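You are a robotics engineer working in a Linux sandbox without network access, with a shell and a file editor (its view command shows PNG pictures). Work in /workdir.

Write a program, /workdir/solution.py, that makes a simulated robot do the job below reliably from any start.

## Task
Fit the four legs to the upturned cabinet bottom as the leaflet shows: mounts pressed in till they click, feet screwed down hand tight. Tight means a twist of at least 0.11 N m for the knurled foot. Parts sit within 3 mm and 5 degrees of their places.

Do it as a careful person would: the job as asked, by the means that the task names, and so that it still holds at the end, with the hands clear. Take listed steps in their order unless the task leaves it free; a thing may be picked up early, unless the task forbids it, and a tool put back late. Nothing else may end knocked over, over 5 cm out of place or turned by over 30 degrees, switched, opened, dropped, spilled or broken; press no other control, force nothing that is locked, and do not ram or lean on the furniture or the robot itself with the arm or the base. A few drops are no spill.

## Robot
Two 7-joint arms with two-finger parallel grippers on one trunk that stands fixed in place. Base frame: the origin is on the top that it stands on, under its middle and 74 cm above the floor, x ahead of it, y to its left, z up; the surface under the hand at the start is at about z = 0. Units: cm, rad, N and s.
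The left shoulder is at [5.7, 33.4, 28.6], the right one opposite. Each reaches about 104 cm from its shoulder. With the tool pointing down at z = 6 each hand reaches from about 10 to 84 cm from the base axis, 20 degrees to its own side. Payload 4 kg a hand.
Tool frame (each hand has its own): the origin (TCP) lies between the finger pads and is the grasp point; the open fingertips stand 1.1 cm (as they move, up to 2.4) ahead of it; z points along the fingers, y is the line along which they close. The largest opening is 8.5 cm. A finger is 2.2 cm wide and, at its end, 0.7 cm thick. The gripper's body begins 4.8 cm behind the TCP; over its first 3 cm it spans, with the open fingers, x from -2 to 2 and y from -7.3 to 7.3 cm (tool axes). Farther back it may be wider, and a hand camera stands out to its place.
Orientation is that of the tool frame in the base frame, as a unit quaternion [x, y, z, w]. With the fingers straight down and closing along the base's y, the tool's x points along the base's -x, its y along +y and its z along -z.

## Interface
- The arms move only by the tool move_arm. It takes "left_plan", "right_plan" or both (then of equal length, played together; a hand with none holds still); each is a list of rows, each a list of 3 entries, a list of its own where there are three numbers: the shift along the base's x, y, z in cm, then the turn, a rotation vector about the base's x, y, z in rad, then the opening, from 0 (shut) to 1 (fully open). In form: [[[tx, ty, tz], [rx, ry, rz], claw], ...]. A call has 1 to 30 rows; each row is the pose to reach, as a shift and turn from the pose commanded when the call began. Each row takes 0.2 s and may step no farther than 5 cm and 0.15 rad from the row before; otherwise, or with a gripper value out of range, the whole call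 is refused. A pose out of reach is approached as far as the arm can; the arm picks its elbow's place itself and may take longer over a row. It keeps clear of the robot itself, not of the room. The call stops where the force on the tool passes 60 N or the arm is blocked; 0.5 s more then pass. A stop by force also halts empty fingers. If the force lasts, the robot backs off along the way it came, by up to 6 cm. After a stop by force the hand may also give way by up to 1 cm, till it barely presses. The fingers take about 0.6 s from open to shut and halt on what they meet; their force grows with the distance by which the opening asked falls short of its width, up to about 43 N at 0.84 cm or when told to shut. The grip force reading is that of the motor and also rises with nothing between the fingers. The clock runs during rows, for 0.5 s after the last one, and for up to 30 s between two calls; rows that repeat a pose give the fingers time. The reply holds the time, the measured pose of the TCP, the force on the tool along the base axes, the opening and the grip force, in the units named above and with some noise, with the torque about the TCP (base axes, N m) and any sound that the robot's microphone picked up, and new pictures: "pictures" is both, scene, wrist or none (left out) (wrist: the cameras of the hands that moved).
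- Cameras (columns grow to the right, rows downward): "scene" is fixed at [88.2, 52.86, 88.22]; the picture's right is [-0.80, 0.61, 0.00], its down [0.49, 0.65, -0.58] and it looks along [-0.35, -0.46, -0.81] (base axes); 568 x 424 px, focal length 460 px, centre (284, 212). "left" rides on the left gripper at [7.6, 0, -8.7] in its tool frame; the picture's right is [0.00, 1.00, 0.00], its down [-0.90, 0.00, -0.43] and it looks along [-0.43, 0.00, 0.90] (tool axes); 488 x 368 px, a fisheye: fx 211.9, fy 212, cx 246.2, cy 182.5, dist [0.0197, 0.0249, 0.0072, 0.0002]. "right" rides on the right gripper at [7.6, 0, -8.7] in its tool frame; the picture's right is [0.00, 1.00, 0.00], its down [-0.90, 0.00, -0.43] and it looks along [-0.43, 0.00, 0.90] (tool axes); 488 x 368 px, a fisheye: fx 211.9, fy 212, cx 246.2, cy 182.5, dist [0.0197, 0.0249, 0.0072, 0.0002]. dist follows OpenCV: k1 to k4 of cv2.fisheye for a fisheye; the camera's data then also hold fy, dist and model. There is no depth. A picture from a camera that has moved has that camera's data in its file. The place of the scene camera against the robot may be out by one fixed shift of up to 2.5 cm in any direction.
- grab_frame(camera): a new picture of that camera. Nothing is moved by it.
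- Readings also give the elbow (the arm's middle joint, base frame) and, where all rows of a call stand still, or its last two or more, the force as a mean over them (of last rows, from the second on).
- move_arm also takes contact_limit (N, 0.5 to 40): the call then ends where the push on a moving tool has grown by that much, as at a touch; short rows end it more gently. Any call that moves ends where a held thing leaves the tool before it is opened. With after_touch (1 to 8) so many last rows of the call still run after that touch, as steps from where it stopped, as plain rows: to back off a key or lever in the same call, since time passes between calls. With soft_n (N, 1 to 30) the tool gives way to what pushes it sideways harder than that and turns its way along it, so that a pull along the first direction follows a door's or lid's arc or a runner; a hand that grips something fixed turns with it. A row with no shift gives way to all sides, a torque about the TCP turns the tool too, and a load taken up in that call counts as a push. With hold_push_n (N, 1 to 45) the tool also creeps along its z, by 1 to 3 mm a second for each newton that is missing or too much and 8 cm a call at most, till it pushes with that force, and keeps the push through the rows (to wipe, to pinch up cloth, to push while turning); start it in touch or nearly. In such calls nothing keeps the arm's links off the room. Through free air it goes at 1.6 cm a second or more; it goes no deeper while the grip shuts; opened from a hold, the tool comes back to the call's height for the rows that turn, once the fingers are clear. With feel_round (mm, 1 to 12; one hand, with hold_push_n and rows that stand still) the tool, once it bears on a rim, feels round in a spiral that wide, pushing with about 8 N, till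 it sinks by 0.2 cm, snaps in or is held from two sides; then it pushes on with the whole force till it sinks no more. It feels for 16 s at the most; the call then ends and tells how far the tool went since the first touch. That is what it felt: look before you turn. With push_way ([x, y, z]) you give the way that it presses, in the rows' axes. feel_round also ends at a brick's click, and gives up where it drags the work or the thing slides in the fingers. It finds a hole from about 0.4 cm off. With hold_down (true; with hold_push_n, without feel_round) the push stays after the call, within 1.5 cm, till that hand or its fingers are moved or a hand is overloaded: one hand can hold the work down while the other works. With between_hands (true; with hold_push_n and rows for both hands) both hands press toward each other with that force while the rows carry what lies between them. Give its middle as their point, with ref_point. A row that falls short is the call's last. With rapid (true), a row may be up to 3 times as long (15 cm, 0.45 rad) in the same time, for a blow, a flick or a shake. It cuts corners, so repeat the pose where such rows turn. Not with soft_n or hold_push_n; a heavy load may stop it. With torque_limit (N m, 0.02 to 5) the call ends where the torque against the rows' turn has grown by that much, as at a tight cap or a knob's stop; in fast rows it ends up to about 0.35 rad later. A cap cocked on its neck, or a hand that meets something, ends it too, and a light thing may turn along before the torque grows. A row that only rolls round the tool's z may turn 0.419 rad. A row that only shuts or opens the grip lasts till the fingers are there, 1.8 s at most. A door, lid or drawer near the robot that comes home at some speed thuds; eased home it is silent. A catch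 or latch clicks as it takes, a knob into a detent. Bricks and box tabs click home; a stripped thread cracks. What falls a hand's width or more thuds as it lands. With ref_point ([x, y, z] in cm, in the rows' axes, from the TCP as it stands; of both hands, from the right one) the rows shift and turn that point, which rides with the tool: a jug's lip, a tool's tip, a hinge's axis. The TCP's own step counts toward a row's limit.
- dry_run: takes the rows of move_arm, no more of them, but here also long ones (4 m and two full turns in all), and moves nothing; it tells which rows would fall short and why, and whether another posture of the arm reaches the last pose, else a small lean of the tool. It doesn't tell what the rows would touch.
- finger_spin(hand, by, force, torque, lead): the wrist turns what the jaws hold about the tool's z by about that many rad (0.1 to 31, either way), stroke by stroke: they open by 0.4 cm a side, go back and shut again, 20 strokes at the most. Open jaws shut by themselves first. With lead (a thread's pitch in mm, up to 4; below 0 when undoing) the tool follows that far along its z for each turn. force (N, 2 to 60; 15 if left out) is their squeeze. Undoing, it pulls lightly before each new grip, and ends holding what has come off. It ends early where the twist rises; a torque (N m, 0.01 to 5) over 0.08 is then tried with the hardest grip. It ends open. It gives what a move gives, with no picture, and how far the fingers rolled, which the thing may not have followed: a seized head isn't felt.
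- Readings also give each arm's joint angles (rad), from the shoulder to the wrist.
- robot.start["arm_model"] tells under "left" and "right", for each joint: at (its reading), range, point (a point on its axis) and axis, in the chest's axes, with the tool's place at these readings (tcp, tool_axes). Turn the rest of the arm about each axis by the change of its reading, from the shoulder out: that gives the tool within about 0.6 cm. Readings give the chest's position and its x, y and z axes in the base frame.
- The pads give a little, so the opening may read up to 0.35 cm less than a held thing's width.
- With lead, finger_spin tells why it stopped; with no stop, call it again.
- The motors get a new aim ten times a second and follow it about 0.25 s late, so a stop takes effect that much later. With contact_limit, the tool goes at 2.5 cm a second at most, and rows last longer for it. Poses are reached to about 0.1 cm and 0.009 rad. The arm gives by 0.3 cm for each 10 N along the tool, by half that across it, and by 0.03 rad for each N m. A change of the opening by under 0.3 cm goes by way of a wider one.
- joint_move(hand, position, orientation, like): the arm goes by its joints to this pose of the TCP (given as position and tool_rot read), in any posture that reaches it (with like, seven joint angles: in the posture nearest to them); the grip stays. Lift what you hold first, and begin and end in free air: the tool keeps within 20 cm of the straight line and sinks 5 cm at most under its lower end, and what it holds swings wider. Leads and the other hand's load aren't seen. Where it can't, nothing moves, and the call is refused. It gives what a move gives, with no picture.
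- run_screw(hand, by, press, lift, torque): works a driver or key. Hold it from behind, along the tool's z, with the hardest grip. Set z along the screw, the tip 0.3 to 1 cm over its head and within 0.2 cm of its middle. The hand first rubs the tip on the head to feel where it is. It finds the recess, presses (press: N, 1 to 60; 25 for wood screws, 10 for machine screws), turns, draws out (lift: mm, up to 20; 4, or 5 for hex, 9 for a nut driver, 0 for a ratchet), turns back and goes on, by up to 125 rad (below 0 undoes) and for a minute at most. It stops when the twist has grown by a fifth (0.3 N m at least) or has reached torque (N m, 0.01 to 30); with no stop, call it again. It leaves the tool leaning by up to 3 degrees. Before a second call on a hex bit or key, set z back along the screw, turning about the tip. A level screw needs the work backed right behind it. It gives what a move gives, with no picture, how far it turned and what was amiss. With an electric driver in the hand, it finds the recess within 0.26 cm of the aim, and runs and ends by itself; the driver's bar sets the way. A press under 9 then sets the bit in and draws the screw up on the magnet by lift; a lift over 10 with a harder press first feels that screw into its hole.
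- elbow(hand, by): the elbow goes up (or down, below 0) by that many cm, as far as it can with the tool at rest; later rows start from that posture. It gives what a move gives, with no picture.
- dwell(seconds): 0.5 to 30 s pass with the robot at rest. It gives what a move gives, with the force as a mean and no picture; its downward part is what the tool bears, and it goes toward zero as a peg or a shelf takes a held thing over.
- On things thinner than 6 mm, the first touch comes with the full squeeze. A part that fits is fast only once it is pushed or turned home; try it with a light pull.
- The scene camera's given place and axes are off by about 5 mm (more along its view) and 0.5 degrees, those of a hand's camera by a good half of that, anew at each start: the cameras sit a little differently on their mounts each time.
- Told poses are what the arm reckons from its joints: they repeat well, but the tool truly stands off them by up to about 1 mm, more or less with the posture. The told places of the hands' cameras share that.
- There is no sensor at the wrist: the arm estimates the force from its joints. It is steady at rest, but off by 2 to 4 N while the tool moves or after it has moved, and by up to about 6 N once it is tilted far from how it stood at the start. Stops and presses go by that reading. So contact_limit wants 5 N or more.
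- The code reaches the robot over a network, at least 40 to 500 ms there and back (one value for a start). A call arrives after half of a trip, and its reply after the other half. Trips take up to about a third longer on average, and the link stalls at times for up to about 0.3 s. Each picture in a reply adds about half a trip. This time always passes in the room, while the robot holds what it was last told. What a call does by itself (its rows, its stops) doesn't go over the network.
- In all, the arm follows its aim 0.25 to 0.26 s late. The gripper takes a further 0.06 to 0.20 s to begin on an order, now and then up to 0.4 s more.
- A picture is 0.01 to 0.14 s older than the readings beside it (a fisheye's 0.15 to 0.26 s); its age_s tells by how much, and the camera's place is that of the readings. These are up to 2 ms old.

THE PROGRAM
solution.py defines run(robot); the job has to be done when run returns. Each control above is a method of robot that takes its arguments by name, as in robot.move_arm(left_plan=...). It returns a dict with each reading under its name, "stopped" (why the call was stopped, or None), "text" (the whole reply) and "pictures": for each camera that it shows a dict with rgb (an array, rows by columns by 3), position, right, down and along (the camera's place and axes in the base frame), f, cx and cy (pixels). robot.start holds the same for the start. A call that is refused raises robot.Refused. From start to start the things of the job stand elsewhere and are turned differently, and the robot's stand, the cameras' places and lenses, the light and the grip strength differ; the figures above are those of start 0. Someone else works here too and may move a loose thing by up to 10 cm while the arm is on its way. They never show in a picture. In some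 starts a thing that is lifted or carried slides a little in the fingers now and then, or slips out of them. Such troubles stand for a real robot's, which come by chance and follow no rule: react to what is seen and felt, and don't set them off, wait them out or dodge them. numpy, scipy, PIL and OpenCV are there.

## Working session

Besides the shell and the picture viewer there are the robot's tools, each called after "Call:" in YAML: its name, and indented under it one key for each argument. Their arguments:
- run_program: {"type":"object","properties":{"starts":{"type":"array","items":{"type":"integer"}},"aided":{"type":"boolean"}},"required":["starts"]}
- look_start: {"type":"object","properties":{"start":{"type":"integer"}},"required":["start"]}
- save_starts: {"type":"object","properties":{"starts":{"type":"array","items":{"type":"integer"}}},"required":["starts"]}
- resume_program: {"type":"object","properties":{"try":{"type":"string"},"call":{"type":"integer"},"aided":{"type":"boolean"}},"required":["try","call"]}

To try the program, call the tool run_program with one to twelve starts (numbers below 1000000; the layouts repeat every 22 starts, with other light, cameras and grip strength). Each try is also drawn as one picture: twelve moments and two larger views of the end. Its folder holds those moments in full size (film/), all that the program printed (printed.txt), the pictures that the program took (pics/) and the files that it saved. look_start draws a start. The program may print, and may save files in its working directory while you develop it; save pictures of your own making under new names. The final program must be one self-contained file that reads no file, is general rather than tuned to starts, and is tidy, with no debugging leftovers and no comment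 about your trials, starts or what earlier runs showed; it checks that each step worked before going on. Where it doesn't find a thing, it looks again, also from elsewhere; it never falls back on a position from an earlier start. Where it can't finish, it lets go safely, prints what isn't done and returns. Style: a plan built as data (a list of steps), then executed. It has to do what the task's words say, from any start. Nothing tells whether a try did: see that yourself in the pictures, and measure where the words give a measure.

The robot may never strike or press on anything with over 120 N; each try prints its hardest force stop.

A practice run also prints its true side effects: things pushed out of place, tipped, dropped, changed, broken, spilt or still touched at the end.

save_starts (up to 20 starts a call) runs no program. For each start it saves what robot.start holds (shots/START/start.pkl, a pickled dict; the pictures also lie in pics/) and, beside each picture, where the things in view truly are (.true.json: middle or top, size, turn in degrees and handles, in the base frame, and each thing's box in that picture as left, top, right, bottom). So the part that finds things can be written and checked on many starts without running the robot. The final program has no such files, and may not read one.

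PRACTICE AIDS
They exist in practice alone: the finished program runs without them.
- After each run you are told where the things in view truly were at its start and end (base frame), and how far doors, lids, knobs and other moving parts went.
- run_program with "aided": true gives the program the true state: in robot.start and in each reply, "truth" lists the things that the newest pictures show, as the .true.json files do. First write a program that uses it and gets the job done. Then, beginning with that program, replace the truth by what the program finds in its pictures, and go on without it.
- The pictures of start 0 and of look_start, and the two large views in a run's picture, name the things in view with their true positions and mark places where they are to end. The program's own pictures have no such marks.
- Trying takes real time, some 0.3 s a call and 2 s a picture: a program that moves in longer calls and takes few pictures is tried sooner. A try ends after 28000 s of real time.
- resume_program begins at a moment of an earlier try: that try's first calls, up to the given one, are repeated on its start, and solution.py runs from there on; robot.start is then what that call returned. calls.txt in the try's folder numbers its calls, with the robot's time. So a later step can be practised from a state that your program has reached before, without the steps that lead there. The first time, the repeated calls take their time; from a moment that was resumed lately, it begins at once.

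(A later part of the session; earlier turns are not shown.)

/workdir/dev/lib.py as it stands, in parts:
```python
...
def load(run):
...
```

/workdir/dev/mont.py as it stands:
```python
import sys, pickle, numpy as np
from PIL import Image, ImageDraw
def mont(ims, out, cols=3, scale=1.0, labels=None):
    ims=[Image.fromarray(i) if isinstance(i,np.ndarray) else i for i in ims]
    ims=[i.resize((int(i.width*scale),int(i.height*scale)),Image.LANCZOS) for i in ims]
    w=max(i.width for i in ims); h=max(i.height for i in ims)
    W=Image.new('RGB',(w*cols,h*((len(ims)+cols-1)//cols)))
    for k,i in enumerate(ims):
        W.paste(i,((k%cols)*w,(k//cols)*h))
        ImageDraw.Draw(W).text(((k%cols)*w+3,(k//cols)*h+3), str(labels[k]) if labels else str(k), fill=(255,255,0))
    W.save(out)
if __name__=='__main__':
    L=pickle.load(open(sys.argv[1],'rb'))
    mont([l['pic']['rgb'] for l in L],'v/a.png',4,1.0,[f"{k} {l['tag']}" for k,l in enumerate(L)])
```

```bash
cd /workdir && cat dev/hook.py dev/off.py dev/sum.sh mk.sh; ls dev runs | head -80
```

```text
# ======== development hook (not part of the final program)
import pickle, time, traceback
np.set_printoptions(precision=2, suppress=True, linewidth=200)
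_LOG = open('log.txt', 'w'); _VIEWS = []; _S = dict(clock=0, truth=[], n=0)
_NAMES = {'mount': 'leg mount', 'leg': 'cabinet leg', 'foot': 'knurled foot'}
def _say(*a): print('%6.1f #%d' % (_S['clock'], _S['n']), *a, file=_LOG, flush=True)
class _Proxy:
    def __init__(s, r): s.r = r; s.start = r.start; s.Refused = r.Refused
    def __getattr__(s, name):
        def call(**kw):
            r = getattr(s.r, name)(**kw); _S['n'] += 1
            if r.get('truth'): _S['truth'] = r['truth']
            _S['clock'] = r.get('clock', _S['clock'])
            extra = [l[:230] for l in r['text'].split('\n') if not l.startswith(('left_', 'right_', 'chest', 'clock', 'left joints', 'right joints', 'every row', 'pictures', 'left:', 'right:')) and l.strip()]
            h = kw.get('hand') or ('left' if 'left_plan' in kw else 'right')
            opts = {k: v for k, v in kw.items() if not k.endswith('_plan') and k != 'pictures'}
            if name == 'dry_run':
                if extra: _say('    dry', extra)
            elif extra or opts or r['stopped']: _say('    ', name, opts, r[h + '_position'], 'F', r[h + '_wrist_force'], 'Mz', r[h + '_moment'][2], 'op', r[h + '_opening'], extra)
            for k, p in (r.get('pictures') or {}).items(): _S['pic'] = p; _S['hand'] = k
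            return r
        return call
def _err(kind, f):
    T = [t for t in _S['truth'] if t['name'] == _NAMES[kind.name]]
    s = '%s %s yaw %.1f tilt %.1f' % (kind.name, f[:3, 3], math.degrees(heading(f)), math.degrees(tilt(f)))
    if not T: return s
    t = min(T, key=lambda t: np.linalg.norm(f[:3, 3] - t['centre']))
    return s + ' | err %s yaw %.1f tilt %.1f' % (f[:3, 3] - t['centre'], math.degrees(wrap(heading(f) - math.radians(t['yaw']), 2 * math.pi / (kind.symmetry or 1e4))), math.degrees(tilt(f)) - t['tilt'])
def _wrap(cls, name, after=None, before=None):
    f = getattr(cls, name)
    def g(*a, **k):
        if before: before(*a, **k)
        r = f(*a, **k)
        if after: after(r, *a, **k)
        return r
    setattr(cls, name, g)
def _looked(v, hand):
    v.n = len(_VIEWS)
    _VIEWS.append(dict(pic={**_S['pic'], 'rgb': cv2.imencode('.png', _S['pic']['rgb'])[1]}, tool=hand.tool, width=hand.width, hand=hand.name, mounting=hand.mounting, truth=_S['truth'], call=_S['n'],
                       load=hand.load and (hand.load.kind.name, hand.load.frame.copy()), parts=[(p.kind.name, p.frame) for p in _S['job'].bench.parts()]))
_wrap(Hand, 'look', _looked)
_wrap(Job, '__init__', lambda r, job, robot: _S.update(job=job))
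def _stock(r, job, views, low, high):
    full = high[0] - low[0] > 30
    _say('STOCK' if full else 'closer', 'views', views and (views[0].n, views[-1].n), 'panel', job.bench.panel[:3, 3], 'leaflet', job.bench.leaflet[:2, 3], 'spots', np.array(r)[:, :2].round().tolist() if r else 0)
    for p in job.bench.loose:
        if np.all((low < p.frame[:2, 3]) & (p.frame[:2, 3] < high)): _say('    st', _err(p.kind, p.frame), 'q %.2f' % p.quality)
_wrap(Job, 'take_stock', _stock)
_wrap(Job, 'reach_for', lambda r, job, kind, n: _say('PICK', r[0].name, n, 'direct' if r[3] is None else 'via stand', _err(kind, r[1].frame)))
_wrap(Job, 'pick', lambda r, job, hand, part, grip: _say('  picked lean %.0f turn %.1f' % (np.degrees(np.linalg.norm(hand.split(hand.tool)[0])), hand.split(hand.tool)[1]), 'op', hand.width, 'load', hand.load.frame[:3, 3], 'pitch %.0f' % np.degrees(angle_between(hand.load.frame[:3, 2], -UP))))
_refine = refine
def refine(*a, **k):
    p = _refine(*a, **k); _S['q'] = p.quality; _S['fit'] = p; return p
_polish = polish
def polish(*a, **k):
    p = _polish(*a, **k); _S['q'] = p.quality; return p
def _moved(hand):
    d = np.linalg.inv(_S['before']) @ hand.load.frame
    return 'moved %.2f %s' % (np.linalg.norm(d[:3, 3]), np.degrees(rotvec(d[:3, :3])).round())
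_wrap(Job, 'measure_load', lambda r, job, hand, view, **k: _say('  v%d load' % view.n, _moved(hand), 'op', hand.width, 'q %.2f' % _S['q'], _err(hand.load.kind, view.tool @ hand.load.frame)),
      lambda job, hand, view, **k: _S.update(before=hand.load.frame.copy()))
_wrap(Job, 'measure_base', lambda r, job, kind, n, view: _say('  v%d base' % view.n, 'q %.2f' % _S['q'], _err(BELOW[kind], r) if kind in BELOW else (r[:3, 3], round(math.degrees(heading(r)), 1))))
_wrap(Job, 'press_in', lambda r, job, hand, seat, search: _say('  PRESSED' if r else '  MISSED', hand.load.kind.name, 'search', search, 'proud %.2f' % ((hand.tool @ hand.load.frame)[2, 3] - seat[2, 3]), hand.latched))
_wrap(Job, 'is_in_place', lambda r, job, hand, kind, n: _say('  INPLACE', r, 'q %.2f' % _S['q'], 'off', _S['fit'].frame[:3, 3] - job.bench.fitted_part(kind, n).frame[:3, 3], _err(kind, job.bench.fitted_part(kind, n).frame)))
_wrap(Job, 'tighten', lambda r, job, hand: _say('  TWIST %.2f' % r, hand.latched))
for _n in ('put_down', 'screw_down', 'recover', 'survey', 'latch_again'): _wrap(Job, _n, None, lambda *a, _n=_n, **k: _say(_n.upper()))
_ti = Trouble.__init__
Trouble.__init__ = lambda s, text: (_ti(s, text), _say('TROUBLE', text, 'q %.2f' % _S.get('q', 0), 'v%d' % (len(_VIEWS) - 1)))[0]
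_run = run
def run(robot):
    t = time.time()
    try: _run(_Proxy(robot))
    except Exception: traceback.print_exc(file=_LOG); raise
    finally:
        _say('END real %.0f cpu %.0f' % (time.time() - t, time.process_time()))
        pickle.dump(_VIEWS, open('views.pkl', 'wb'))
import glob, pickle, sys, time, os
sys.path.insert(0, '/workdir/dev')
from mont import mont
for f in sorted(glob.glob('/workdir/src/[0-9]_*.py')):
    exec(compile(open(f).read(), f, 'exec'))
np.set_printoptions(precision=2, suppress=True, linewidth=170)
KIND = {k.name: k for k in KINDS}
NAMES = {'leg mount': MOUNT, 'cabinet leg': LEG, 'knurled foot': FOOT}
class Fake:
    class Refused(Exception): pass
    def __init__(s, n=0): s.start = pickle.load(open(f'/workdir/shots/{n}/start.pkl', 'rb'))
def views_of(run):
    out = []
    for i, l in enumerate(pickle.load(open(run + '/views.pkl', 'rb'))):
        pic = dict(l['pic']); pic['rgb'] = cv2.imdecode(pic['rgb'], -1)
        v = View(pic, l['tool'], round(l['width'], 1), l['mounting']); v.rgb = pic['rgb']; v.log = l; v.n = i; v.hand = l['hand']
        out.append(v)
    last = {v.hand: v.log['mounting'] for v in out}
    for v in out: v.mount(last[v.hand])
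    return out
def overlay(view, parts, centre, half=45, scale=4):
    c = np.round(view.project(centre)).astype(int)
    M = np.array([[scale, 0, (half - c[0]) * scale], [0, scale, (half - c[1]) * scale]], float)
    im = cv2.warpAffine(view.rgb, M, (2 * half * scale,) * 2, flags=cv2.INTER_CUBIC)
    im = (255 * (im / 255.0) ** 0.7).astype(np.uint8)
    for k, f in parts:
        e = eye_in(f, view)
        for rows, col in ((k.silhouette(e), (0, 255, 0)), (k.seen_marks(e), (255, 0, 0))):
            for p in view.project(apply(f, rows[:, 0])):
                cv2.circle(im, tuple(np.round((M[:, :2] @ p + M[:, 2]) * 4).astype(int)), 4, col, -1, cv2.LINE_AA, 2)
    return im
#!/bin/bash
# short digest of a batch
for d in runs/$1_*; do echo "== $d $(tail -1 $d/log.txt)"; grep -E "TROUBLE|MISSED|INPLACE False|heard: (pop|thud|crack)|LATCH|via stand|moved ([1-9]|0\.[4-9])|stopped.*(left|lost|slip|blocked|60)" $d/log.txt | cut -c1-${2:-170} | awk '{k=$3" "$4" "$5" "$6" "$7" "$8; if (k!=p) print; p=k}'; done
#!/bin/bash
cd /workdir; cat src/[0-9]_*.py > solution.py
[ "$1" = final ] || cat dev/hook.py >> solution.py
[ -n "$2" ] && cat "$2" >> solution.py
python -m py_compile solution.py && wc -l solution.py
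dev:
base.py
cal.pkl
cal0.py
cal_0.pkl
e1.py
e2.py
e3.py
e4.py
e5.py
e6.py
e7.py
e8.py
e9.py
hook.py
lib.py
mont.py
off.py
src_v1
sum.sh
survey.pkl
t1.py
t2.py
t3.py
t4.py
t_cal.py
t_dim.py
t_dims.py
t_g.py
t_jig.py
t_jig2.py
t_leaf.py
t_mask.py
t_ov.py
t_plate.py
t_survey.py
t_tint.py
x1.py

runs:
003_start2
004_start12
005_start0
006_start0
007_start0
008_start0
009_start0
010_start0
011_start0
011_start12
011_start18
011_start2
011_start3
011_start6
012_start23
012_start26
012_start27
012_start29
012_start30
012_start32
012_start33
012_start35
012_start36
012_start41
012_start43
012_start47
013_start0
014_start100
014_start101
015_start101
016_start100
016_start102
016_start103
016_start104
016_start105
016_start106
016_start107
016_start108
016_start109
016_start110
```

```bash
cd /workdir && sed -i 's/|stopped\.\*(left|lost|slip|blocked|60)//' dev/sum.sh && for s in 102 113; do echo == $s; grep -v "^ *[0-9.]* #[0-9]* *\(move_arm\|finger_spin\)" runs/016_start$s/log.txt | tail -40 | cut -c1-220; done
```

```text
== 102
 969.8 #376 TROUBLE the foot is no longer where it was q 0.03 v75
 969.8 #376 RECOVER
 973.5 #378 SURVEY
 973.5 #379     dry ['right hand would fall short: row 7, 8 (row 7: joint 6, 7 at its end (1 is at the shoulder); short by 0.4 cm and 0.279 rad; another posture of the arm reaches the last pose)']
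Traceback (most recent call last):
  File "solution.py", line 1406, in run
    try: _run(_Proxy(robot))
         ~~~~^^^^^^^^^^^^^^^
  File "solution.py", line 1328, in run
    if not attempt(job, words, step) and not any(attempt(job, words, mend, step) for _ in range(5)):
                                             ~~~^^^^^^^^^^^^^^^^^^^^^^^^^^^^^^^^^^^^^^^^^^^^^^^^^^^
  File "solution.py", line 1328, in <genexpr>
    if not attempt(job, words, step) and not any(attempt(job, words, mend, step) for _ in range(5)):
                                                 ~~~~~~~^^^^^^^^^^^^^^^^^^^^^^^^
  File "solution.py", line 1316, in attempt
    action(job, *arguments)
    ~~~~~~^^^^^^^^^^^^^^^^^
  File "solution.py", line 1367, in g
    r = f(*a, **k)
  File "solution.py", line 1298, in recover
    self.survey()
    ~~~~~~~~~~~^^
  File "solution.py", line 1367, in g
    r = f(*a, **k)
  File "solution.py", line 997, in survey
    self.find_panel()
    ~~~~~~~~~~~~~~~^^
  File "solution.py", line 975, in find_panel
    panel, quality = find_panel(self.look_round(hand, bench.panel[:2, 3], looks))
                     ~~~~~~~~~~^^^^^^^^^^^^^^^^^^^^^^^^^^^^^^^^^^^^^^^^^^^^^^^^^^
  File "solution.py", line 417, in find_panel
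    return find_outline(views, lambda view: np.log(view.light + 10), PANEL_OUTLINE,
  File "solution.py", line 409, in find_outline
    match = sum(cv2.filter2D(slopes[..., k], -1, kernel[..., k], borderType=cv2.BORDER_CONSTANT) for k in (0, 1))
  File "solution.py", line 409, in <genexpr>
    match = sum(cv2.filter2D(slopes[..., k], -1, kernel[..., k], borderType=cv2.BORDER_CONSTANT) for k in (0, 1))
                             ~~~~~~^^^^^^^^
IndexError: invalid index to scalar variable.
 973.5 #379 END real 896 cpu 30
== 113
1115.7 #424 TROUBLE there is no way to take hold of a foot q 0.90 v82
1115.7 #424 RECOVER
1115.7 #424 SURVEY
1115.7 #425     dry ['right hand would fall short: row 6, 7, 8 (row 6: joint 6, 7 at its end (1 is at the shoulder); short by 0.7 cm and 1.292 rad; another posture of the arm reaches the last pose)']
Traceback (most recent call last):
  File "solution.py", line 1406, in run
    try: _run(_Proxy(robot))
         ~~~~^^^^^^^^^^^^^^^
  File "solution.py", line 1328, in run
    if not attempt(job, words, step) and not any(attempt(job, words, mend, step) for _ in range(5)):
                                             ~~~^^^^^^^^^^^^^^^^^^^^^^^^^^^^^^^^^^^^^^^^^^^^^^^^^^^
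  File "solution.py", line 1328, in <genexpr>
    if not attempt(job, words, step) and not any(attempt(job, words, mend, step) for _ in range(5)):
                                                 ~~~~~~~^^^^^^^^^^^^^^^^^^^^^^^^
  File "solution.py", line 1316, in attempt
    action(job, *arguments)
    ~~~~~~^^^^^^^^^^^^^^^^^
  File "solution.py", line 1367, in g
    r = f(*a, **k)
  File "solution.py", line 1298, in recover
    self.survey()
    ~~~~~~~~~~~^^
  File "solution.py", line 1367, in g
    r = f(*a, **k)
  File "solution.py", line 997, in survey
    self.find_panel()
    ~~~~~~~~~~~~~~~^^
  File "solution.py", line 975, in find_panel
    panel, quality = find_panel(self.look_round(hand, bench.panel[:2, 3], looks))
                     ~~~~~~~~~~^^^^^^^^^^^^^^^^^^^^^^^^^^^^^^^^^^^^^^^^^^^^^^^^^^
  File "solution.py", line 417, in find_panel
    return find_outline(views, lambda view: np.log(view.light + 10), PANEL_OUTLINE,
  File "solution.py", line 409, in find_outline
    match = sum(cv2.filter2D(slopes[..., k], -1, kernel[..., k], borderType=cv2.BORDER_CONSTANT) for k in (0, 1))
  File "solution.py", line 409, in <genexpr>
    match = sum(cv2.filter2D(slopes[..., k], -1, kernel[..., k], borderType=cv2.BORDER_CONSTANT) for k in (0, 1))
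                             ~~~~~~^^^^^^^^
IndexError: invalid index to scalar variable.
1115.7 #425 END real 1074 cpu 33
```

```bash
cd /workdir && cat dev/t1.py dev/t3.py dev/mont.py; ls runs/016_start106; head -c 1500 truths.txt; python - <<'E'
import pickle
s=pickle.load(open('shots/0/start.pkl','rb'))
print(s['arm_model'])
E
```

```text
exec(open('/workdir/dev/off.py').read())
V = views_of('runs/014_start100')
job = Job(Fake(12)); b = job.bench
b.panel = pose([53.09, -6.94, 2.55]); b.board = shifted(b.panel, -PANEL_TOP * UP); b.leaflet = pose([22.2, -6.2, 0])
b.loose = [Part(KIND[k], f) for k, f in V[52].log['parts']]
part = [p for p in b.loose if p.frame[0, 3] > 72][0]
h = job.hands[0]
around = b.solids([part])
for grip, pitch, cost in grips(MOUNT):
    tool = part.frame @ grip
    lean = angle_between(tool[:3, 2], -UP)
    if lean < 1.15 and abs(tool[2, 1]) < 0.65 and pitch > 1.5 and h.split(tool)[1] < -1.5:
        span = [np.linalg.norm(apply(t, -h.hand_length * UP) - h.shoulder) for t in (tool, backed(tool, 5), shifted(tool, 11 * UP))]
        print(round(np.degrees(pitch)), grip[:3,3], tool[:3, 2], 'turn %.1f' % h.split(tool)[1], np.array(span), round(room(around, apply(tool, body_points(6.4))), 2), round(room(around, apply(tool, body_points(4.0))), 2))
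exec(open('/workdir/dev/off.py').read())
for run, rng, mid in (('runs/014_start100', range(26, 43), np.array([53.09, -6.94])), ('runs/014_start101', range(1, 25), np.array([52.97, -2.02]))):
    V = views_of(run)
    views = [V[i] for i in rng]
    job = Job(Fake(12)); b = job.bench
    b.panel = pose([*mid, 2.6]); b.board = shifted(b.panel, -PANEL_TOP * UP); b.leaflet = find_leaflet(views, b.board)[0]
    t = time.time()
    spots = job.take_stock(views, *(mid + BENCH_CORNERS))
    print(time.time() - t)
    for p in b.loose:
        t = time.time(); plan = next(job.grip_plans(p, 0), None) if p.kind is MOUNT else None
        print(p.kind.name, p.frame[:3, 3], round(p.quality, 2), round(np.degrees(tilt(p.frame))), plan and (plan[0].name, (p.frame @ plan[1])[:3, 2], plan[2] and len(plan[2])), round(time.time() - t, 1))
    print(np.array(spots).reshape(-1, 3) - np.append(mid, 0))
import sys, pickle, numpy as np
from PIL import Image, ImageDraw
def mont(ims, out, cols=3, scale=1.0, labels=None):
    ims=[Image.fromarray(i) if isinstance(i,np.ndarray) else i for i in ims]
    ims=[i.resize((int(i.width*scale),int(i.height*scale)),Image.LANCZOS) for i in ims]
    w=max(i.width for i in ims); h=max(i.height for i in ims)
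    W=Image.new('RGB',(w*cols,h*((len(ims)+cols-1)//cols)))
    for k,i in enumerate(ims):
        W.paste(i,((k%cols)*w,(k//cols)*h))
        ImageDraw.Draw(W).text(((k%cols)*w+3,(k//cols)*h+3), str(labels[k]) if labels else str(k), fill=(255,255,0))
    W.save(out)
if __name__=='__main__':
    L=pickle.load(open(sys.argv[1],'rb'))
    mont([l['pic']['rgb'] for l in L],'v/a.png',4,1.0,[f"{k} {l['tag']}" for k,l in enumerate(L)])
calls.txt
film
film.png
log.txt
pics
printed.txt
solution.py
views.pkl
START 0
[45.88, 29.16, 31.94] [42.97, -16.39, 29.12] [-0.01, 0.0, 28.59] [88.2  52.86 88.22]
   cabinet bottom panel [53.0, 3.0, 1.8] 90.0 0 [0.9, 2.7]
   cabinet leg [37.4, 31.0, 5.2] 36.0 0 [0.9, 9.4]
   cabinet leg [47.0, 46.4, 5.2] 87.0 0 [0.9, 9.4]
   cabinet leg [63.3, 30.8, 5.2] 87.0 0 [0.9, 9.4]
   cabinet leg [68.6, 23.7, 5.2] 92.0 0 [0.9, 9.4]
   knurled foot [33.9, -26.8, 2.0] 0.0 0 [0.0, 4.0]
   knurled foot [36.7, 41.5, 2.9] -62.0 0 [0.9, 4.9]
   knurled foot [40.5, -22.0, 3.1] 90.0 0 [1.1, 5.1]
   knurled foot [51.0, 38.9, 2.9] -39.0 0 [0.9, 4.9]
   leg job board [53.5, 3.0, 1.9] 90.0 0 [0.0, 3.7]
   leg leaflet [20.5, 4.2, 13.3] 89.0 0 [0.0, 26.5]
   leg mount [51.4, -37.9, 2.9] 1.0 0 [0.9, 4.8]
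   leg mount [54.1, -27.4, 2.8] -12.0 29 [-0.1, 5.7]
   leg mount [69.9, -33.5, 2.9] 85.0 0 [0.9, 4.8]
   leg mount [71.0, -23.1, 2.0] -89.0 0 [0.0, 3.9]
START 1
[44.98, 9.61, 31.81] [48.57, -24.52, 25.44] [0.0, -0.0, 28.58] [104.1   54.98  79.55]
   cabinet bottom panel [53.0, -2.0, 1.8] 90.0 0 [0.9, 2.7]
   cabinet leg [32.8, 24.8, 4.3] 70.0 0 [0.0, 8.5]
   cabinet leg [44.4, 38.6, 5.2] 121.0 0 [0.9, 9.4]
   cabinet leg [55.6, 40.4, 5.2] -74.0 0 [0.9, 9.4]
   cabinet leg [72.8, 4.8, 4.3] 17.0 0 [0.0, 8.5]
   crew t-shirt [41.9, -61.7, 4.6] ('corners', [[54.8, -65.9, 0.9], [48.5, -53.2, 6.5], [29.8, -56.9, 1.8], [34.9, -75.0, 0.8]]) ('top_z', 15.2) ('own_corners', [[28.6, -62.1, 0.6], [42.7, -60.2, 0.5], [32.4, -71.9, 0.8], [33.9, -56.2, 0.5]]) ('lies_open', 0.14) ('ne{'left': {'at': [-0.70511, 0.45728, -1.21108, 1.53851, 0.43005, 1.44182, 2.61415], 'range': [[-3.05433, 3.05433], [-2.19911, 2.19911], [-3.05433, 3.05433], [0.03491, 2.53073], [-3.05433, 3.05433], [-2.04204, 2.04204], [-3.05433, 3.05433]], 'point': [[6.0, 33.0, -12.83], [5.65, 33.41, 0.0], [12.31, 39.91, 18.88], [19.12, 45.42, 38.02], [36.73, 34.51, 35.65], [45.81, 29.21, 34.31], [45.84, 29.18, 17.57]], 'axis': [[0.0, 0.0, -1.0], [-0.6481, 0.7615, 0.0], [0.3362, 0.2861, 0.8973], [0.4114, 0.8124, -0.4132], [0.8576, -0.4986, -0.1264], [0.5027, 0.8645, 0.0004], [0.0022, -0.0008, -1.0]], 'slides': [False, False, False, False, False, False, False], 'tcp': [45.87, 29.17, 3.36], 'tool_axes': [[-1.0, -0.0007, -0.0022], [-0.0007, 1.0, -0.0008], [0.0022, -0.0008, -1.0]]}, 'right': {'at': [-0.15411, 0.34784, -0.78959, 1.59872, 0.25377, 1.30044, 2.4679], 'range': [[-3.05433, 3.05433], [-2.19911, 2.19911], [-3.05433, 3.05433], [0.03491, 2.53073], [-3.05433, 3.05433], [-2.04204, 2.04204], [-3.05433, 3.05433]], 'point':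 [[6.0, -33.0, -12.83], [5.92, -33.53, 0.0], [12.91, -35.26, 19.78], [19.64, -35.85, 39.71], [34.99, -22.81, 34.32], [42.96, -16.43, 31.5], [42.96, -16.41, 14.75]], 'axis': [[0.0, 0.0, 1.0], [0.1536, 0.9881, 0.0], [-0.3369, 0.0524, -0.9401], [-0.5515, 0.7983, 0.2421], [-0.7534, -0.6013, 0.2663], [-0.6238, 0.7816, 0.0001], [-0.0006, -0.0006, 1.0]], 'slides': [False, False, False, False, False, False, False], 'tcp': [42.97, -16.4, 0.55], 'tool_axes': [[-1.0, 0.0001, -0.0006], [0.0001, 1.0, 0.0006], [0.0006, 0.0006, -1.0]]}}
```

```bash
cd /workdir && grep -h "dry" runs/016_*/log.txt | sed 's/.*(row [0-9]*: //' | cut -c1-70 | sed 's/[0-9]\+\.[0-9]\+/N/g' | sort | uniq -c | sort -rn | head -20; echo; grep -n -B3 -A12 "no way to bring" runs/016_start104/log.txt | cut -c1-200 | head -70
```

```text
     13 joint 6, 7 at its end (1 is at the shoulder); short by N cm and N
      7 joint 1 at its end (1 is at the shoulder); short by N cm and N rad
      2 joint 1 at its end (1 is at the shoulder); short by N cm and N r
      1 joint 1 at its end (1 is at the shoulder); short by N cm and N ra
      1 joint 1 at its end (1 is at the shoulder); short by N cm and N 

55- 302.3 #168 PICK left 0 direct leg [52.78 31.45  5.05] yaw 43.2 tilt 0.3 | err [-0.02  0.05 -0.15] yaw 5.2 tilt 0.3
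56- 308.0 #171      move_arm {'contact_limit': 10} [52.83, 31.39, 8.37] F [-3.2, -0.3, 3.0] Mz 0.06 op 5.72 []
57- 311.7 #173   picked lean 8 turn 2.6 op 3.32 load [ 0.28 -0.    3.33] pitch 8
58: 311.7 #173 TROUBLE there is no way to bring the leg to its station q 0.79 v39
59- 311.7 #173 RECOVER
60- 314.7 #175 PUT_DOWN
61- 314.7 #176     dry ['left hand would fall short: row 3, 4, 5, 6, 7, 8, 9, 10 (row 3: joint 1 at its end (1 is at the shoulder); short by 5.9 cm and 0.052 rad; another posture of the arm reaches th
62- 314.7 #177     dry ['left hand would fall short: row 3, 4, 5, 6, 7, 8, 9, 10 (row 3: joint 1 at its end (1 is at the shoulder); short by 8.6 cm and 0.07 rad; another posture of the arm reaches the
63- 314.7 #178     dry ['left hand would fall short: row 4, 5, 6, 7, 8, 9, 10, 11 (row 4: joint 1 at its end (1 is at the shoulder); short by 13.8 cm and 0.087 rad; another posture of the arm reaches 
64- 320.5 #181   v40 load moved 0.09 [-0. -0. -4.] op 3.32 q 0.67 leg [52.98 11.09 10.77] yaw 25.8 tilt 0.5 | err [-0.12  0.09 -0.23] yaw 0.8 tilt -0.5
65- 325.4 #183      move_arm {'contact_limit': 7} [53.18, 10.88, 10.2] F [-1.3, -1.3, 3.5] Mz 0.18 op 3.32 []
66- 330.0 #186 SURVEY
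67- 330.0 #187     dry ['left hand would fall short: row 1, 2 (row 1: joint 1 at its end (1 is at the shoulder); short by 3.6 cm and 0.0 rad; another posture of the arm reaches the last pose)']
68- 330.0 #187 TROUBLE the left hand has no clear way q 0.67 v40
69- 330.0 #187 RECOVER
70- 333.8 #189 SURVEY
```

```bash
cd /workdir && tail -5 runs/016_start102/calls.txt | cut -c1-400; head -8 runs/016_start102/calls.txt | cut -c1-400; grep -v "^ *[0-9.]* #[0-9]* *\(move_arm\|finger_spin\)" runs/016_start102/log.txt | tail -52 | head -14 | cut -c1-200
```

```text
375 968.6 s move_arm
376 969.8 s move_arm
377 971.6 s move_arm
378 973.5 s move_arm
379 973.9 s dry_run
1 0.3 s dry_run
2 3.0 s move_arm
3 3.5 s dry_run
4 5.8 s move_arm
5 7.0 s move_arm
6 9.1 s dry_run
7 11.0 s move_arm
8 12.2 s move_arm
 758.1 #329 PICK left 1 direct foot [45.24 22.11  2.89] yaw 12.4 tilt 2.2 | err [ 0.14  0.11 -0.01] yaw -0.0 tilt 2.2
 768.1 #334   picked lean 2 turn 3.1 op 5.28 load [ 0.   -0.    2.36] pitch 0
 772.8 #337   v70 load moved 0.10 [ 0.  1. 10.] op 5.28 q 0.85 foot [45.77  0.49 16.58] yaw -20.1 tilt 1.0 | err [ 0.07 -0.01 -0.02] yaw 0.0 tilt -1.0
 776.1 #339   v71 load moved 0.05 [-0. -0.  7.] op 5.28 q 0.82 foot [52.68 13.96 16.55] yaw -13.3 tilt 1.1 | err [0.08 0.06 0.05] yaw 0.0 tilt -0.9
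 776.1 #339   v71 base q 0.75 leg [57.21  9.27  7.34] yaw 89.8 tilt 0.0 | err [ 0.01  0.07 -0.16] yaw -1.2 tilt 0.0
 784.8 #344   PRESSED foot search False proud 0.21 None
 791.1 #348   INPLACE True q 0.83 off [0.06 0.05 0.1 ] foot [57.21  9.27 12.59] yaw -13.3 tilt 0.0 | err [ 0.01  0.07 -0.11] yaw 0.0 tilt 0.0
 791.1 #348 SCREW_DOWN
 928.1 #361   TWIST 0.12 True
 953.1 #367   TWIST 0.18 True
 959.5 #371   INPLACE True q 0.93 off [0.04 0.01 0.13] foot [57.21  9.27 10.99] yaw -13.3 tilt 0.0 | err [ 0.01  0.07 -0.11] yaw -0.0 tilt 0.0
 968.6 #375 PICK right 2 direct foot [ 26.12 -27.65   1.9 ] yaw 1.8 tilt 2.1 | err [ 6.12 -0.05 -0.1 ] yaw -0.0 tilt 2.1
 969.8 #376 TROUBLE the foot is no longer where it was q 0.03 v75
 969.8 #376 RECOVER
```

```bash
cd /workdir && for s in 100 103 105; do echo == $s; awk '/SCREW_DOWN/{f=1} f{print} /INPLACE/{f=0}' runs/016_start$s/log.txt | sed "s/{'hand': '\(.\)[a-z]*', 'by': 28, 'force': 5, 'torque': 0.06, 'lead': 4.0}/\1/; s/{'torque_limit': 0.14}/slow/" | cut -c1-260 | sed 's/F \[[^]]*\]//; s/ \+/ /g' | cut -c1-200; done | head -120
```

```text
== 100
 521.6 #311 SCREW_DOWN
 590.8 #319 finger_spin r [62.26, -18.29, 14.14] Mz -0.06 op 6.59 ['fingers rolled: 16.057', 'strokes: 6']
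 641.9 #320 finger_spin r [62.18, -18.29, 13.76] Mz -0.03 op 6.63 ['fingers rolled: 8.762', 'strokes: 5', 'stopped: the twist at the wrist rose to the torque asked for']
 651.5 #322 move_arm slow [62.19, -18.28, 13.78] Mz 0.14 op 5.38 []
 658.3 #323 move_arm slow [62.2, -18.28, 13.78] Mz 0.18 op 5.38 []
 665.3 #324 move_arm slow [62.19, -18.28, 13.77] Mz 0.17 op 5.38 ['stopped in row 30 (right hand): the torque grew by the amount asked; the commanded pose is now the measured one']
 668.1 #326 TWIST 0.27 True
 673.3 #330 INPLACE True q 0.80 off [-0.01 0.01 0.13] foot [ 62.22 -18.27 10.99] yaw 167.7 tilt 0.0 | err [ 0.02 -0.07 -0.11] yaw -0.0 tilt 0.0
 710.2 #353 SCREW_DOWN
 780.3 #361 finger_spin l [62.16, 4.31, 14.19] Mz 0.06 op 6.59 ['fingers rolled: 15.533', 'strokes: 6']
 831.1 #362 finger_spin l [62.25, 4.23, 13.77] Mz 0.0 op 6.63 ['fingers rolled: 8.762', 'strokes: 5', 'stopped: the twist at the wrist rose to the torque asked for']
 839.6 #364 move_arm slow [62.27, 4.21, 13.8] Mz 0.1 op 5.34 ['stopped in row 25 (left hand): the torque grew by the amount asked; the commanded pose is now the measured one']
 842.5 #366 TWIST 0.10 True
 853.3 #368 move_arm slow [62.3, 4.21, 13.82] Mz 0.11 op 5.34 []
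 862.8 #369 move_arm slow [62.31, 4.2, 13.81] Mz 0.11 op 5.34 []
 868.8 #370 move_arm slow [62.32, 4.21, 13.81] Mz 0.23 op 5.34 ['stopped in row 23 (left hand): the torque grew by the amount asked; the commanded pose is now the measured one']
 871.8 #372 TWIST 0.23 True
 877.0 #376 INPLACE True q 0.92 off [0.04 0.03 0.16] foot [62.25 4.24 10.99] yaw 27.1 tilt 0.0 | err [ 0.05 0.04 -0.11] yaw -0.0 tilt 0.0
 915.6 #398 SCREW_DOWN
 986.1 #406 finger_spin r [43.84, -18.23, 14.04] Mz -0.03 op 6.47 ['fingers rolled: 16.581', 'strokes: 6']
1036.7 #407 finger_spin r [43.78, -18.32, 13.65] Mz 0.0 op 6.47 ['fingers rolled: 7.871', 'strokes: 5', 'stopped: the twist at the wrist rose to the torque asked for']
1045.6 #409 move_arm slow [43.8, -18.32, 13.68] Mz 0.14 op 5.23 ['stopped in row 27 (right hand): the torque grew by the amount asked; the commanded pose is now the measured one']
1048.4 #411 TWIST 0.09 True
1052.8 #413 move_arm slow [43.81, -18.32, 13.7] Mz 0.19 op 5.23 ['stopped in row 7 (right hand): the torque grew by the amount asked; the commanded pose is now the measured one']
1055.6 #415 TWIST 0.10 True
1059.8 #417 move_arm slow [43.81, -18.31, 13.7] Mz 0.16 op 5.26 ['stopped in row 8 (right hand): the torque grew by the amount asked; the commanded pose is now the measured one']
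1062.6 #419 TWIST 0.09 True
1074.0 #420 finger_spin r [43.8, -18.29, 13.71] Mz 0.01 op 6.51 ['fingers rolled: 0.017', 'strokes: 2', 'stopped: the twist at the wrist rose to the torque asked for']
1080.8 #422 move_arm slow [43.81, -18.29, 13.73] Mz 0.12 op 5.23 ['stopped in row 19 (right hand): the torque grew by the amount asked; the commanded pose is now the measured one']
1083.8 #424 TWIST 0.16 True
1088.9 #428 INPLACE True q 0.80 off [ 0.04 -0.01 0.12] foot [ 43.77 -18.22 10.99] yaw 169.1 tilt 0.0 | err [-0.03 -0.02 -0.11] yaw 0.0 tilt 0.0
1128.0 #451 SCREW_DOWN
1197.3 #459 finger_spin l [43.82, 4.2, 14.25] Mz -0.01 op 6.47 ['fingers rolled: 16.232', 'strokes: 6']
1248.2 #460 finger_spin l [43.83, 4.25, 13.79] Mz 0.19 op 6.51 ['fingers rolled: 8.325', 'strokes: 5', 'stopped: the twist at the wrist rose to the torque asked for']
1254.7 #462 move_arm slow [43.85, 4.24, 13.82] Mz 0.24 op 5.26 ['stopped in row 17 (left hand): the torque grew by the amount asked; the commanded pose is now the measured one']
1257.5 #464 TWIST 0.08 True
1268.7 #466 move_arm slow [43.87, 4.24, 13.83] Mz 0.22 op 5.26 []
1275.3 #467 move_arm slow [43.87, 4.25, 13.83] Mz 0.14 op 5.26 []
1279.5 #468 move_arm slow [43.86, 4.26, 13.82] Mz 0.19 op 5.26 ['stopped in row 16 (left hand): the torque grew by the amount asked; the commanded pose is now the measured one']
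1282.3 #470 TWIST 0.23 True
1287.4 #474 INPLACE True q 0.92 off [0.13 0.02 0.1 ] foot [43.79 4.26 10.99] yaw -25.1 tilt 0.0 | err [-0.01 0.06 -0.11] yaw 0.0 tilt 0.0
== 103
 418.7 #271 SCREW_DOWN
 487.4 #279 finger_spin r [62.23, -8.24, 14.19] Mz -0.17 op 6.6 ['fingers rolled: 15.708', 'strokes: 6']
 539.0 #280 finger_spin r [62.12, -8.19, 13.81] Mz -0.15 op 6.53 ['fingers rolled: 8.936', 'strokes: 5', 'stopped: the twist at the wrist rose to the torque asked for']
 547.2 #282 move_arm slow [62.16, -8.2, 13.84] Mz 0.05 op 5.24 []
 555.0 #283 move_arm slow [62.17, -8.18, 13.83] Mz 0.08 op 5.24 []
 562.2 #284 move_arm slow [62.16, -8.18, 13.83] Mz 0.18 op 5.24 ['stopped in row 26 (right hand): the torque grew by the amount asked; the commanded pose is now the measured one']
 564.8 #286 TWIST 0.22 True
 569.8 #290 INPLACE True q 0.81 off [-0. 0.04 0.09] foot [62.17 -8.26 11.18] yaw 74.1 tilt 0.0 | err [-0.03 -0.06 0.08] yaw 0.0 tilt 0.0
 603.3 #312 SCREW_DOWN
 671.2 #320 finger_spin l [62.08, 14.21, 14.45] Mz -0.22 op 6.72 ['fingers rolled: 15.533', 'strokes: 6']
 723.0 #321 finger_spin l [62.06, 14.29, 14.09] Mz -0.05 op 6.72 ['fingers rolled: 8.762', 'strokes: 5', 'stopped: the twist at the wrist rose to the torque asked for']
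 732.0 #323 move_arm slow [62.1, 14.27, 14.11] Mz 0.05 op 5.36 []
 738.6 #324 move_arm slow [62.09, 14.26, 14.11] Mz 0.06 op 5.36 []
 745.1 #325 move_arm slow [62.07, 14.26, 14.1] Mz -0.09 op 5.36 []
 748.6 #326 move_arm slow [62.08, 14.25, 14.1] Mz 0.04 op 5.36 ['stopped in row 11 (left hand): the torque grew by the amount asked; the commanded pose is now the measured one']
 751.1 #328 TWIST 0.26 True
 755.9 #332 INPLACE True q 0.89 off [ 0.03 -0.01 0.1 ] foot [62.05 14.14 11.18] yaw -4.0 tilt 0.0 | err [-0.15 -0.06 0.08] yaw -0.0 tilt 0.0
 791.1 #355 SCREW_DOWN
 860.5 #363 finger_spin r [43.81, -8.15, 14.32] Mz -0.15 op 6.53 ['fingers rolled: 16.232', 'strokes: 6']
 911.5 #364 finger_spin r [43.73, -8.27, 13.94] Mz -0.02 op 6.53 ['fingers rolled: 8.308', 'strokes: 5', 'stopped: the twist at the wrist rose to the torque asked for']
 917.9 #366 move_arm slow [43.76, -8.28, 13.95] Mz 0.12 op 5.24 ['stopped in row 19 (right hand): the torque grew by the amount asked; the commanded pose is now the measured one']
 920.5 #368 TWIST 0.11 True
 925.8 #370 move_arm slow [43.78, -8.28, 13.98] Mz 0.12 op 5.29 ['stopped in row 11 (right hand): the torque grew by the amount asked; the commanded pose is now the measured one']
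 928.3 #372 TWIST 0.11 True
 940.9 #374 move_arm slow [43.79, -8.25, 13.99] Mz 0.13 op 5.29 ['stopped in row 29 (right hand): the torque grew by the amount asked; the commanded pose is now the measured one']
 943.5 #376 TWIST 0.08 True
 954.8 #377 finger_spin r [43.81, -8.24, 14.0] Mz 0.01 op 6.65 ['heard: pop', 'fingers rolled: 0.017', 'strokes: 2', 'stopped: the twist at the wrist rose to the torque asked for']
 960.1 #379 move_arm slow [43.8, -8.23, 14.02] Mz 0.17 op 5.29 ['stopped in row 15 (right hand): the torque grew by the amount asked; the commanded pose is now the measured one']
 962.8 #381 TWIST 0.08 False
 967.4 #383 move_arm slow [43.8, -8.23, 14.04] Mz 0.19 op 5.29 ['stopped in row 8 (right hand): the torque grew by the amount asked; the commanded pose is now the measured one']
 970.2 #385 TWIST 0.09 False
 975.2 #387 move_arm slow [43.81, -8.22, 14.05] Mz 0.22 op 5.32 ['stopped in row 11 (right hand): the torque grew by the amount asked; the commanded pose is now the measured one']
 977.8 #389 TWIST 0.19 False
 977.8 #389 LATCH_AGAIN
 981.3 #391 move_arm {'contact_limit': 15} [43.82, -8.17, 14.05] Mz 0.06 op 5.32 ['heard: snap']
 986.7 #395 INPLACE True q 0.83 off [-0.02 0.04 0.07] foot [43.78 -8.26 11.18] yaw -119.8 tilt 0.0 | err [-0.02 -0.06 0.08] yaw -0.0 tilt 0.0
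1022.6 #418 SCREW_DOWN
1090.8 #426 finger_spin l [43.74, 14.38, 14.34] Mz -0.1 op 6.65 ['fingers rolled: 16.232', 'strokes: 6']
1141.8 #427 finger_spin l [43.55, 14.21, 13.99] Mz -0.18 op 6.65 ['fingers rolled: 8.308', 'strokes: 5', 'stopped: the twist at the wrist rose to the torque asked for']
1149.8 #429 move_arm slow [43.6, 14.19, 14.02] Mz -0.09 op 5.41 []
1156.4 #430 move_arm slow [43.62, 14.21, 14.02] Mz 0.03 op 5.41 []
1162.7 #431 move_arm slow [43.61, 14.21, 14.02] Mz 0.05 op 5.41 ['stopped in row 25 (left hand): the torque grew by the amount asked; the commanded pose is now the measured one']
1165.3 #433 TWIST 0.18 True
1170.2 #437 INPLACE True q 0.93 off [0.08 0.02 0.07] foot [43.61 14.15 11.18] yaw 41.0 tilt 0.0 | err [-0.19 -0.05 0.08] yaw -0.0 tilt 0.0
== 105
 480.8 #289 SCREW_DOWN
 550.7 #297 finger_spin r [56.97, -13.09, 14.06] Mz -0.07 op 6.72 ['fingers rolled: 16.232', 'strokes: 6']
 601.8 #298 finger_spin r [56.95, -13.01, 13.49] Mz -0.04 op 6.6 ['fingers rolled: 8.308', 'strokes: 5', 'stopped: the twist at the wrist rose to the torque asked for']
 609.9 #300 move_arm slow [56.97, -13.02, 13.51] Mz 0.16 op 5.33 ['stopped in row 26 (right hand): the torque grew by the amount asked; the commanded pose is now the measured one']
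 612.7 #302 TWIST 0.07 True
 617.7 #304 move_arm slow [56.98, -13.02, 13.53] Mz 0.13 op 5.33 ['stopped in row 7 (right hand): the torque grew by the amount asked; the commanded pose is now the measured one']
 620.6 #306 TWIST 0.10 True
 625.5 #308 move_arm slow [56.96, -13.02, 13.55] Mz 0.16 op 5.33 ['stopped in row 9 (right hand): the torque grew by the amount asked; the commanded pose is now the measured one']
 628.5 #310 TWIST 0.11 True
 640.0 #311 finger_spin r [56.95, -13.0, 13.55] Mz -0.02 op 6.6 ['fingers rolled: 0.017', 'strokes: 2', 'stopped: the twist at the wrist rose to the torque asked for']
 646.4 #313 move_arm slow [56.96, -13.01, 13.57] Mz 0.09 op 5.33 ['stopped in row 19 (right hand): the torque grew by the amount asked; the commanded pose is now the measured one']
 649.3 #315 TWIST 0.12 True
 653.8 #317 move_arm slow [56.97, -13.0, 13.58] Mz 0.07 op 5.33 ['stopped in row 7 (right hand): the torque grew by the amount asked; the commanded pose is now the measured one']
 656.6 #319 TWIST 0.13 True
 660.9 #321 move_arm slow [56.97, -13.0, 13.59] Mz 0.09 op 5.28 ['stopped in row 6 (right hand): the torque grew by the amount asked; the commanded pose is now the measured one']
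 663.6 #323 TWIST 0.10 True
 672.8 #324 finger_spin r [56.99, -13.03, 13.62] Mz -0.02 op 5.24 ['heard: pop', 'fingers rolled: 0.0', 'strokes: 2', 'stopped: it has come off its thread and is still held']
 681.5 #326 move_arm slow [56.99, -13.02, 13.62] Mz 0.08 op 5.24 ['stopped in row 28 (right hand): the torque grew by the amount asked; the commanded pose is now the measured one']
 684.4 #328 TWIST 0.17 False
 684.4 #328 LATCH_AGAIN
 686.1 #329 move_arm {} [56.99, -13.01, 13.63] Mz -0.02 op 5.24 ['heard: snap']
 691.5 #333 INPLACE True q 0.91 off [-0.24 -0.12 -0.08] foot [ 57.15 -13.1 11.08] yaw 92.2 tilt 0.0 | err [-0.05 0.1 -0.02] yaw -0.0 tilt 0.0
 729.5 #356 SCREW_DOWN
 799.2 #364 finger_spin l [57.22, 9.16, 14.21] Mz 0.0 op 6.65 ['fingers rolled: 15.882', 'strokes: 6']
 851.9 #365 finger_spin l [57.16, 9.26, 13.69] Mz 0.16 op 6.76 ['fingers rolled: 8.587', 'strokes: 5', 'stopped: the twist at the wrist rose to the torque asked for']
 859.1 #367 move_arm slow [57.16, 9.24, 13.71] Mz 0.36 op 5.4 ['stopped in row 17 (left hand): the torque grew by the amount asked; the commanded pose is now the measured one']
 861.9 #369 TWIST 0.18 True
 867.3 #373 INPLACE True q 0.93 off [ 0.01 -0.01 0.13] foot [57.05 9.28 11.09] yaw -55.7 tilt 0.0 | err [-0.15 0.08 -0.11] yaw -0.0 tilt 0.0
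 907.4 #396 SCREW_DOWN
 980.3 #404 finger_spin r [38.51, -13.18, 14.28] Mz 0.08 op 6.72 ['fingers rolled: 16.581', 'strokes: 6']
1031.2 #405 finger_spin r [38.56, -13.21, 13.9] Mz -0.07 op 6.6 ['fingers rolled: 8.308', 'strokes: 5', 'stopped: the twist at the wrist rose to the torque asked for']
1039.2 #407 move_arm slow [38.57, -13.19, 13.92] Mz 0.11 op 5.33 ['stopped in row 26 (right hand): the torque grew by the amount asked; the commanded pose is now the measured one']
```

```bash
cd /workdir && for d in runs/016_*; do grep -H -B1 -A1 "heard: pop\|heard: snap, pop\|pop'" $d/log.txt | sed "s/runs.016_start//; s/.log.txt//; s/{'hand': '\(.\)[a-z]*', 'by': 28, 'force': 5, 'torque': 0.06, 'lead': 4.0}/\1/; s/{'torque_limit': 0.14}/slow/; s/F \[[^]]*\]//; s/ \+/ /g" | cut -c1-210; done; echo; grep -h "finger_spin" runs/016_*/log.txt | sed "s/.*\(op [0-9.]*\)/\1/" | grep -v "rolled: 1[56]\.[0-9]*', 'strokes: 6'\]" | grep -v "rolled: [789]\.[0-9]*', 'strokes: 5', 'stopped: the twist" | cut -c1-200
```

```text
103- 943.5 #376 TWIST 0.08 True
103: 954.8 #377 finger_spin r [43.81, -8.24, 14.0] Mz 0.01 op 6.65 ['heard: pop', 'fingers rolled: 0.017', 'strokes: 2', 'stopped: the twist at the wrist rose to the torque asked for']
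103- 960.1 #379 move_arm slow [43.8, -8.23, 14.02] Mz 0.17 op 5.29 ['stopped in row 15 (right hand): the torque grew by the amount asked; the commanded pose is now the measured one']
105- 663.6 #323 TWIST 0.10 True
105: 672.8 #324 finger_spin r [56.99, -13.03, 13.62] Mz -0.02 op 5.24 ['heard: pop', 'fingers rolled: 0.0', 'strokes: 2', 'stopped: it has come off its thread and is still held']
105- 681.5 #326 move_arm slow [56.99, -13.02, 13.62] Mz 0.08 op 5.24 ['stopped in row 28 (right hand): the torque grew by the amount asked; the commanded pose is now the measured one']
107- 960.4 #423 TWIST 0.09 True
107: 969.5 #424 finger_spin l [62.25, 14.17, 13.88] Mz 0.0 op 5.33 ['heard: pop', 'fingers rolled: 0.0', 'strokes: 2', 'stopped: it has come off its thread and is still held']
107- 974.3 #426 move_arm slow [62.25, 14.17, 13.88] Mz 0.12 op 5.33 ['stopped in row 9 (left hand): the torque grew by the amount asked; the commanded pose is now the measured one']
108- 876.7 #477 TWIST 0.09 True
108: 885.9 #478 finger_spin r [62.13, -8.22, 13.97] Mz -0.16 op 5.36 ['heard: pop', 'fingers rolled: 0.0', 'strokes: 2', 'stopped: it has come off its thread and is still held']
108- 889.5 #480 move_arm slow [62.13, -8.22, 13.97] Mz 0.13 op 5.36 ['stopped in row 7 (right hand): the torque grew by the amount asked; the commanded pose is now the measured one']
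110- 697.3 #309 TWIST 0.10 True
110: 706.7 #310 finger_spin r [62.18, -8.16, 13.68] Mz 0.14 op 5.28 ['heard: pop', 'fingers rolled: 0.0', 'strokes: 2', 'stopped: it has come off its thread and is still held']
110- 712.1 #312 move_arm slow [62.18, -8.16, 13.68] Mz 0.26 op 5.28 ['stopped in row 10 (right hand): the torque grew by the amount asked; the commanded pose is now the measured one']
--
110-1138.8 #417 TWIST 0.13 True
110:1150.3 #418 finger_spin r [43.73, -8.17, 13.68] Mz 0.02 op 6.56 ['heard: pop', 'fingers rolled: 0.017', 'strokes: 2', 'stopped: the twist at the wrist rose to the torque asked for']
110-1152.0 #419 move_arm {} [43.74, -8.17, 13.7] Mz -0.02 op 5.28 ['heard: snap']
113- 706.2 #332 move_arm slow [62.27, -13.32, 13.89] Mz 0.47 op 5.27 []
113: 711.1 #333 move_arm slow [62.27, -13.29, 13.89] Mz 0.37 op 5.25 ['heard: pop', 'stopped in row 16 (right hand): the torque grew by the amount asked; the commanded pose is now the measured one']
113- 714.2 #335 TWIST 0.36 False

op 6.51 ['fingers rolled: 0.017', 'strokes: 2', 'stopped: the twist at the wrist rose to the torque asked for']
op 6.65 ['heard: pop', 'fingers rolled: 0.017', 'strokes: 2', 'stopped: the twist at the wrist rose to the torque asked for']
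op 6.6 ['fingers rolled: 0.017', 'strokes: 2', 'stopped: the twist at the wrist rose to the torque asked for']
op 5.24 ['heard: pop', 'fingers rolled: 0.0', 'strokes: 2', 'stopped: it has come off its thread and is still held']
op 6.6 ['fingers rolled: 0.017', 'strokes: 2', 'stopped: the twist at the wrist rose to the torque asked for']
op 6.76 ['fingers rolled: 0.017', 'strokes: 2', 'stopped: the twist at the wrist rose to the torque asked for']
op 5.33 ['heard: pop', 'fingers rolled: 0.0', 'strokes: 2', 'stopped: it has come off its thread and is still held']
op 6.64 ['fingers rolled: 0.017', 'strokes: 2', 'stopped: the twist at the wrist rose to the torque asked for']
op 6.64 ['fingers rolled: 0.017', 'strokes: 2', 'stopped: the twist at the wrist rose to the torque asked for']
op 6.64 ['fingers rolled: 0.017', 'strokes: 2', 'stopped: the twist at the wrist rose to the torque asked for']
op 5.36 ['heard: pop', 'fingers rolled: 0.0', 'strokes: 2', 'stopped: it has come off its thread and is still held']
op 6.72 ['fingers rolled: 0.0', 'strokes: 2', 'stopped: the twist at the wrist rose to the torque asked for']
op 6.61 ['fingers rolled: 0.017', 'strokes: 2', 'stopped: the twist at the wrist rose to the torque asked for']
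op 6.69 ['fingers rolled: 0.017', 'strokes: 2', 'stopped: the twist at the wrist rose to the torque asked for']
op 6.64 ['fingers rolled: 0.017', 'strokes: 2', 'stopped: the twist at the wrist rose to the torque asked for']
op 5.28 ['heard: pop', 'fingers rolled: 0.0', 'strokes: 2', 'stopped: it has come off its thread and is still held']
op 6.64 ['fingers rolled: 0.017', 'strokes: 2', 'stopped: the twist at the wrist rose to the torque asked for']
op 6.56 ['heard: pop', 'fingers rolled: 0.017', 'strokes: 2', 'stopped: the twist at the wrist rose to the torque asked for']
op 5.36 ['fingers rolled: 0.0', 'strokes: 2', 'stopped: it has come off its thread and is still held']
op 6.6 ['fingers rolled: 0.017', 'strokes: 2', 'stopped: the twist at the wrist rose to the torque asked for']
```

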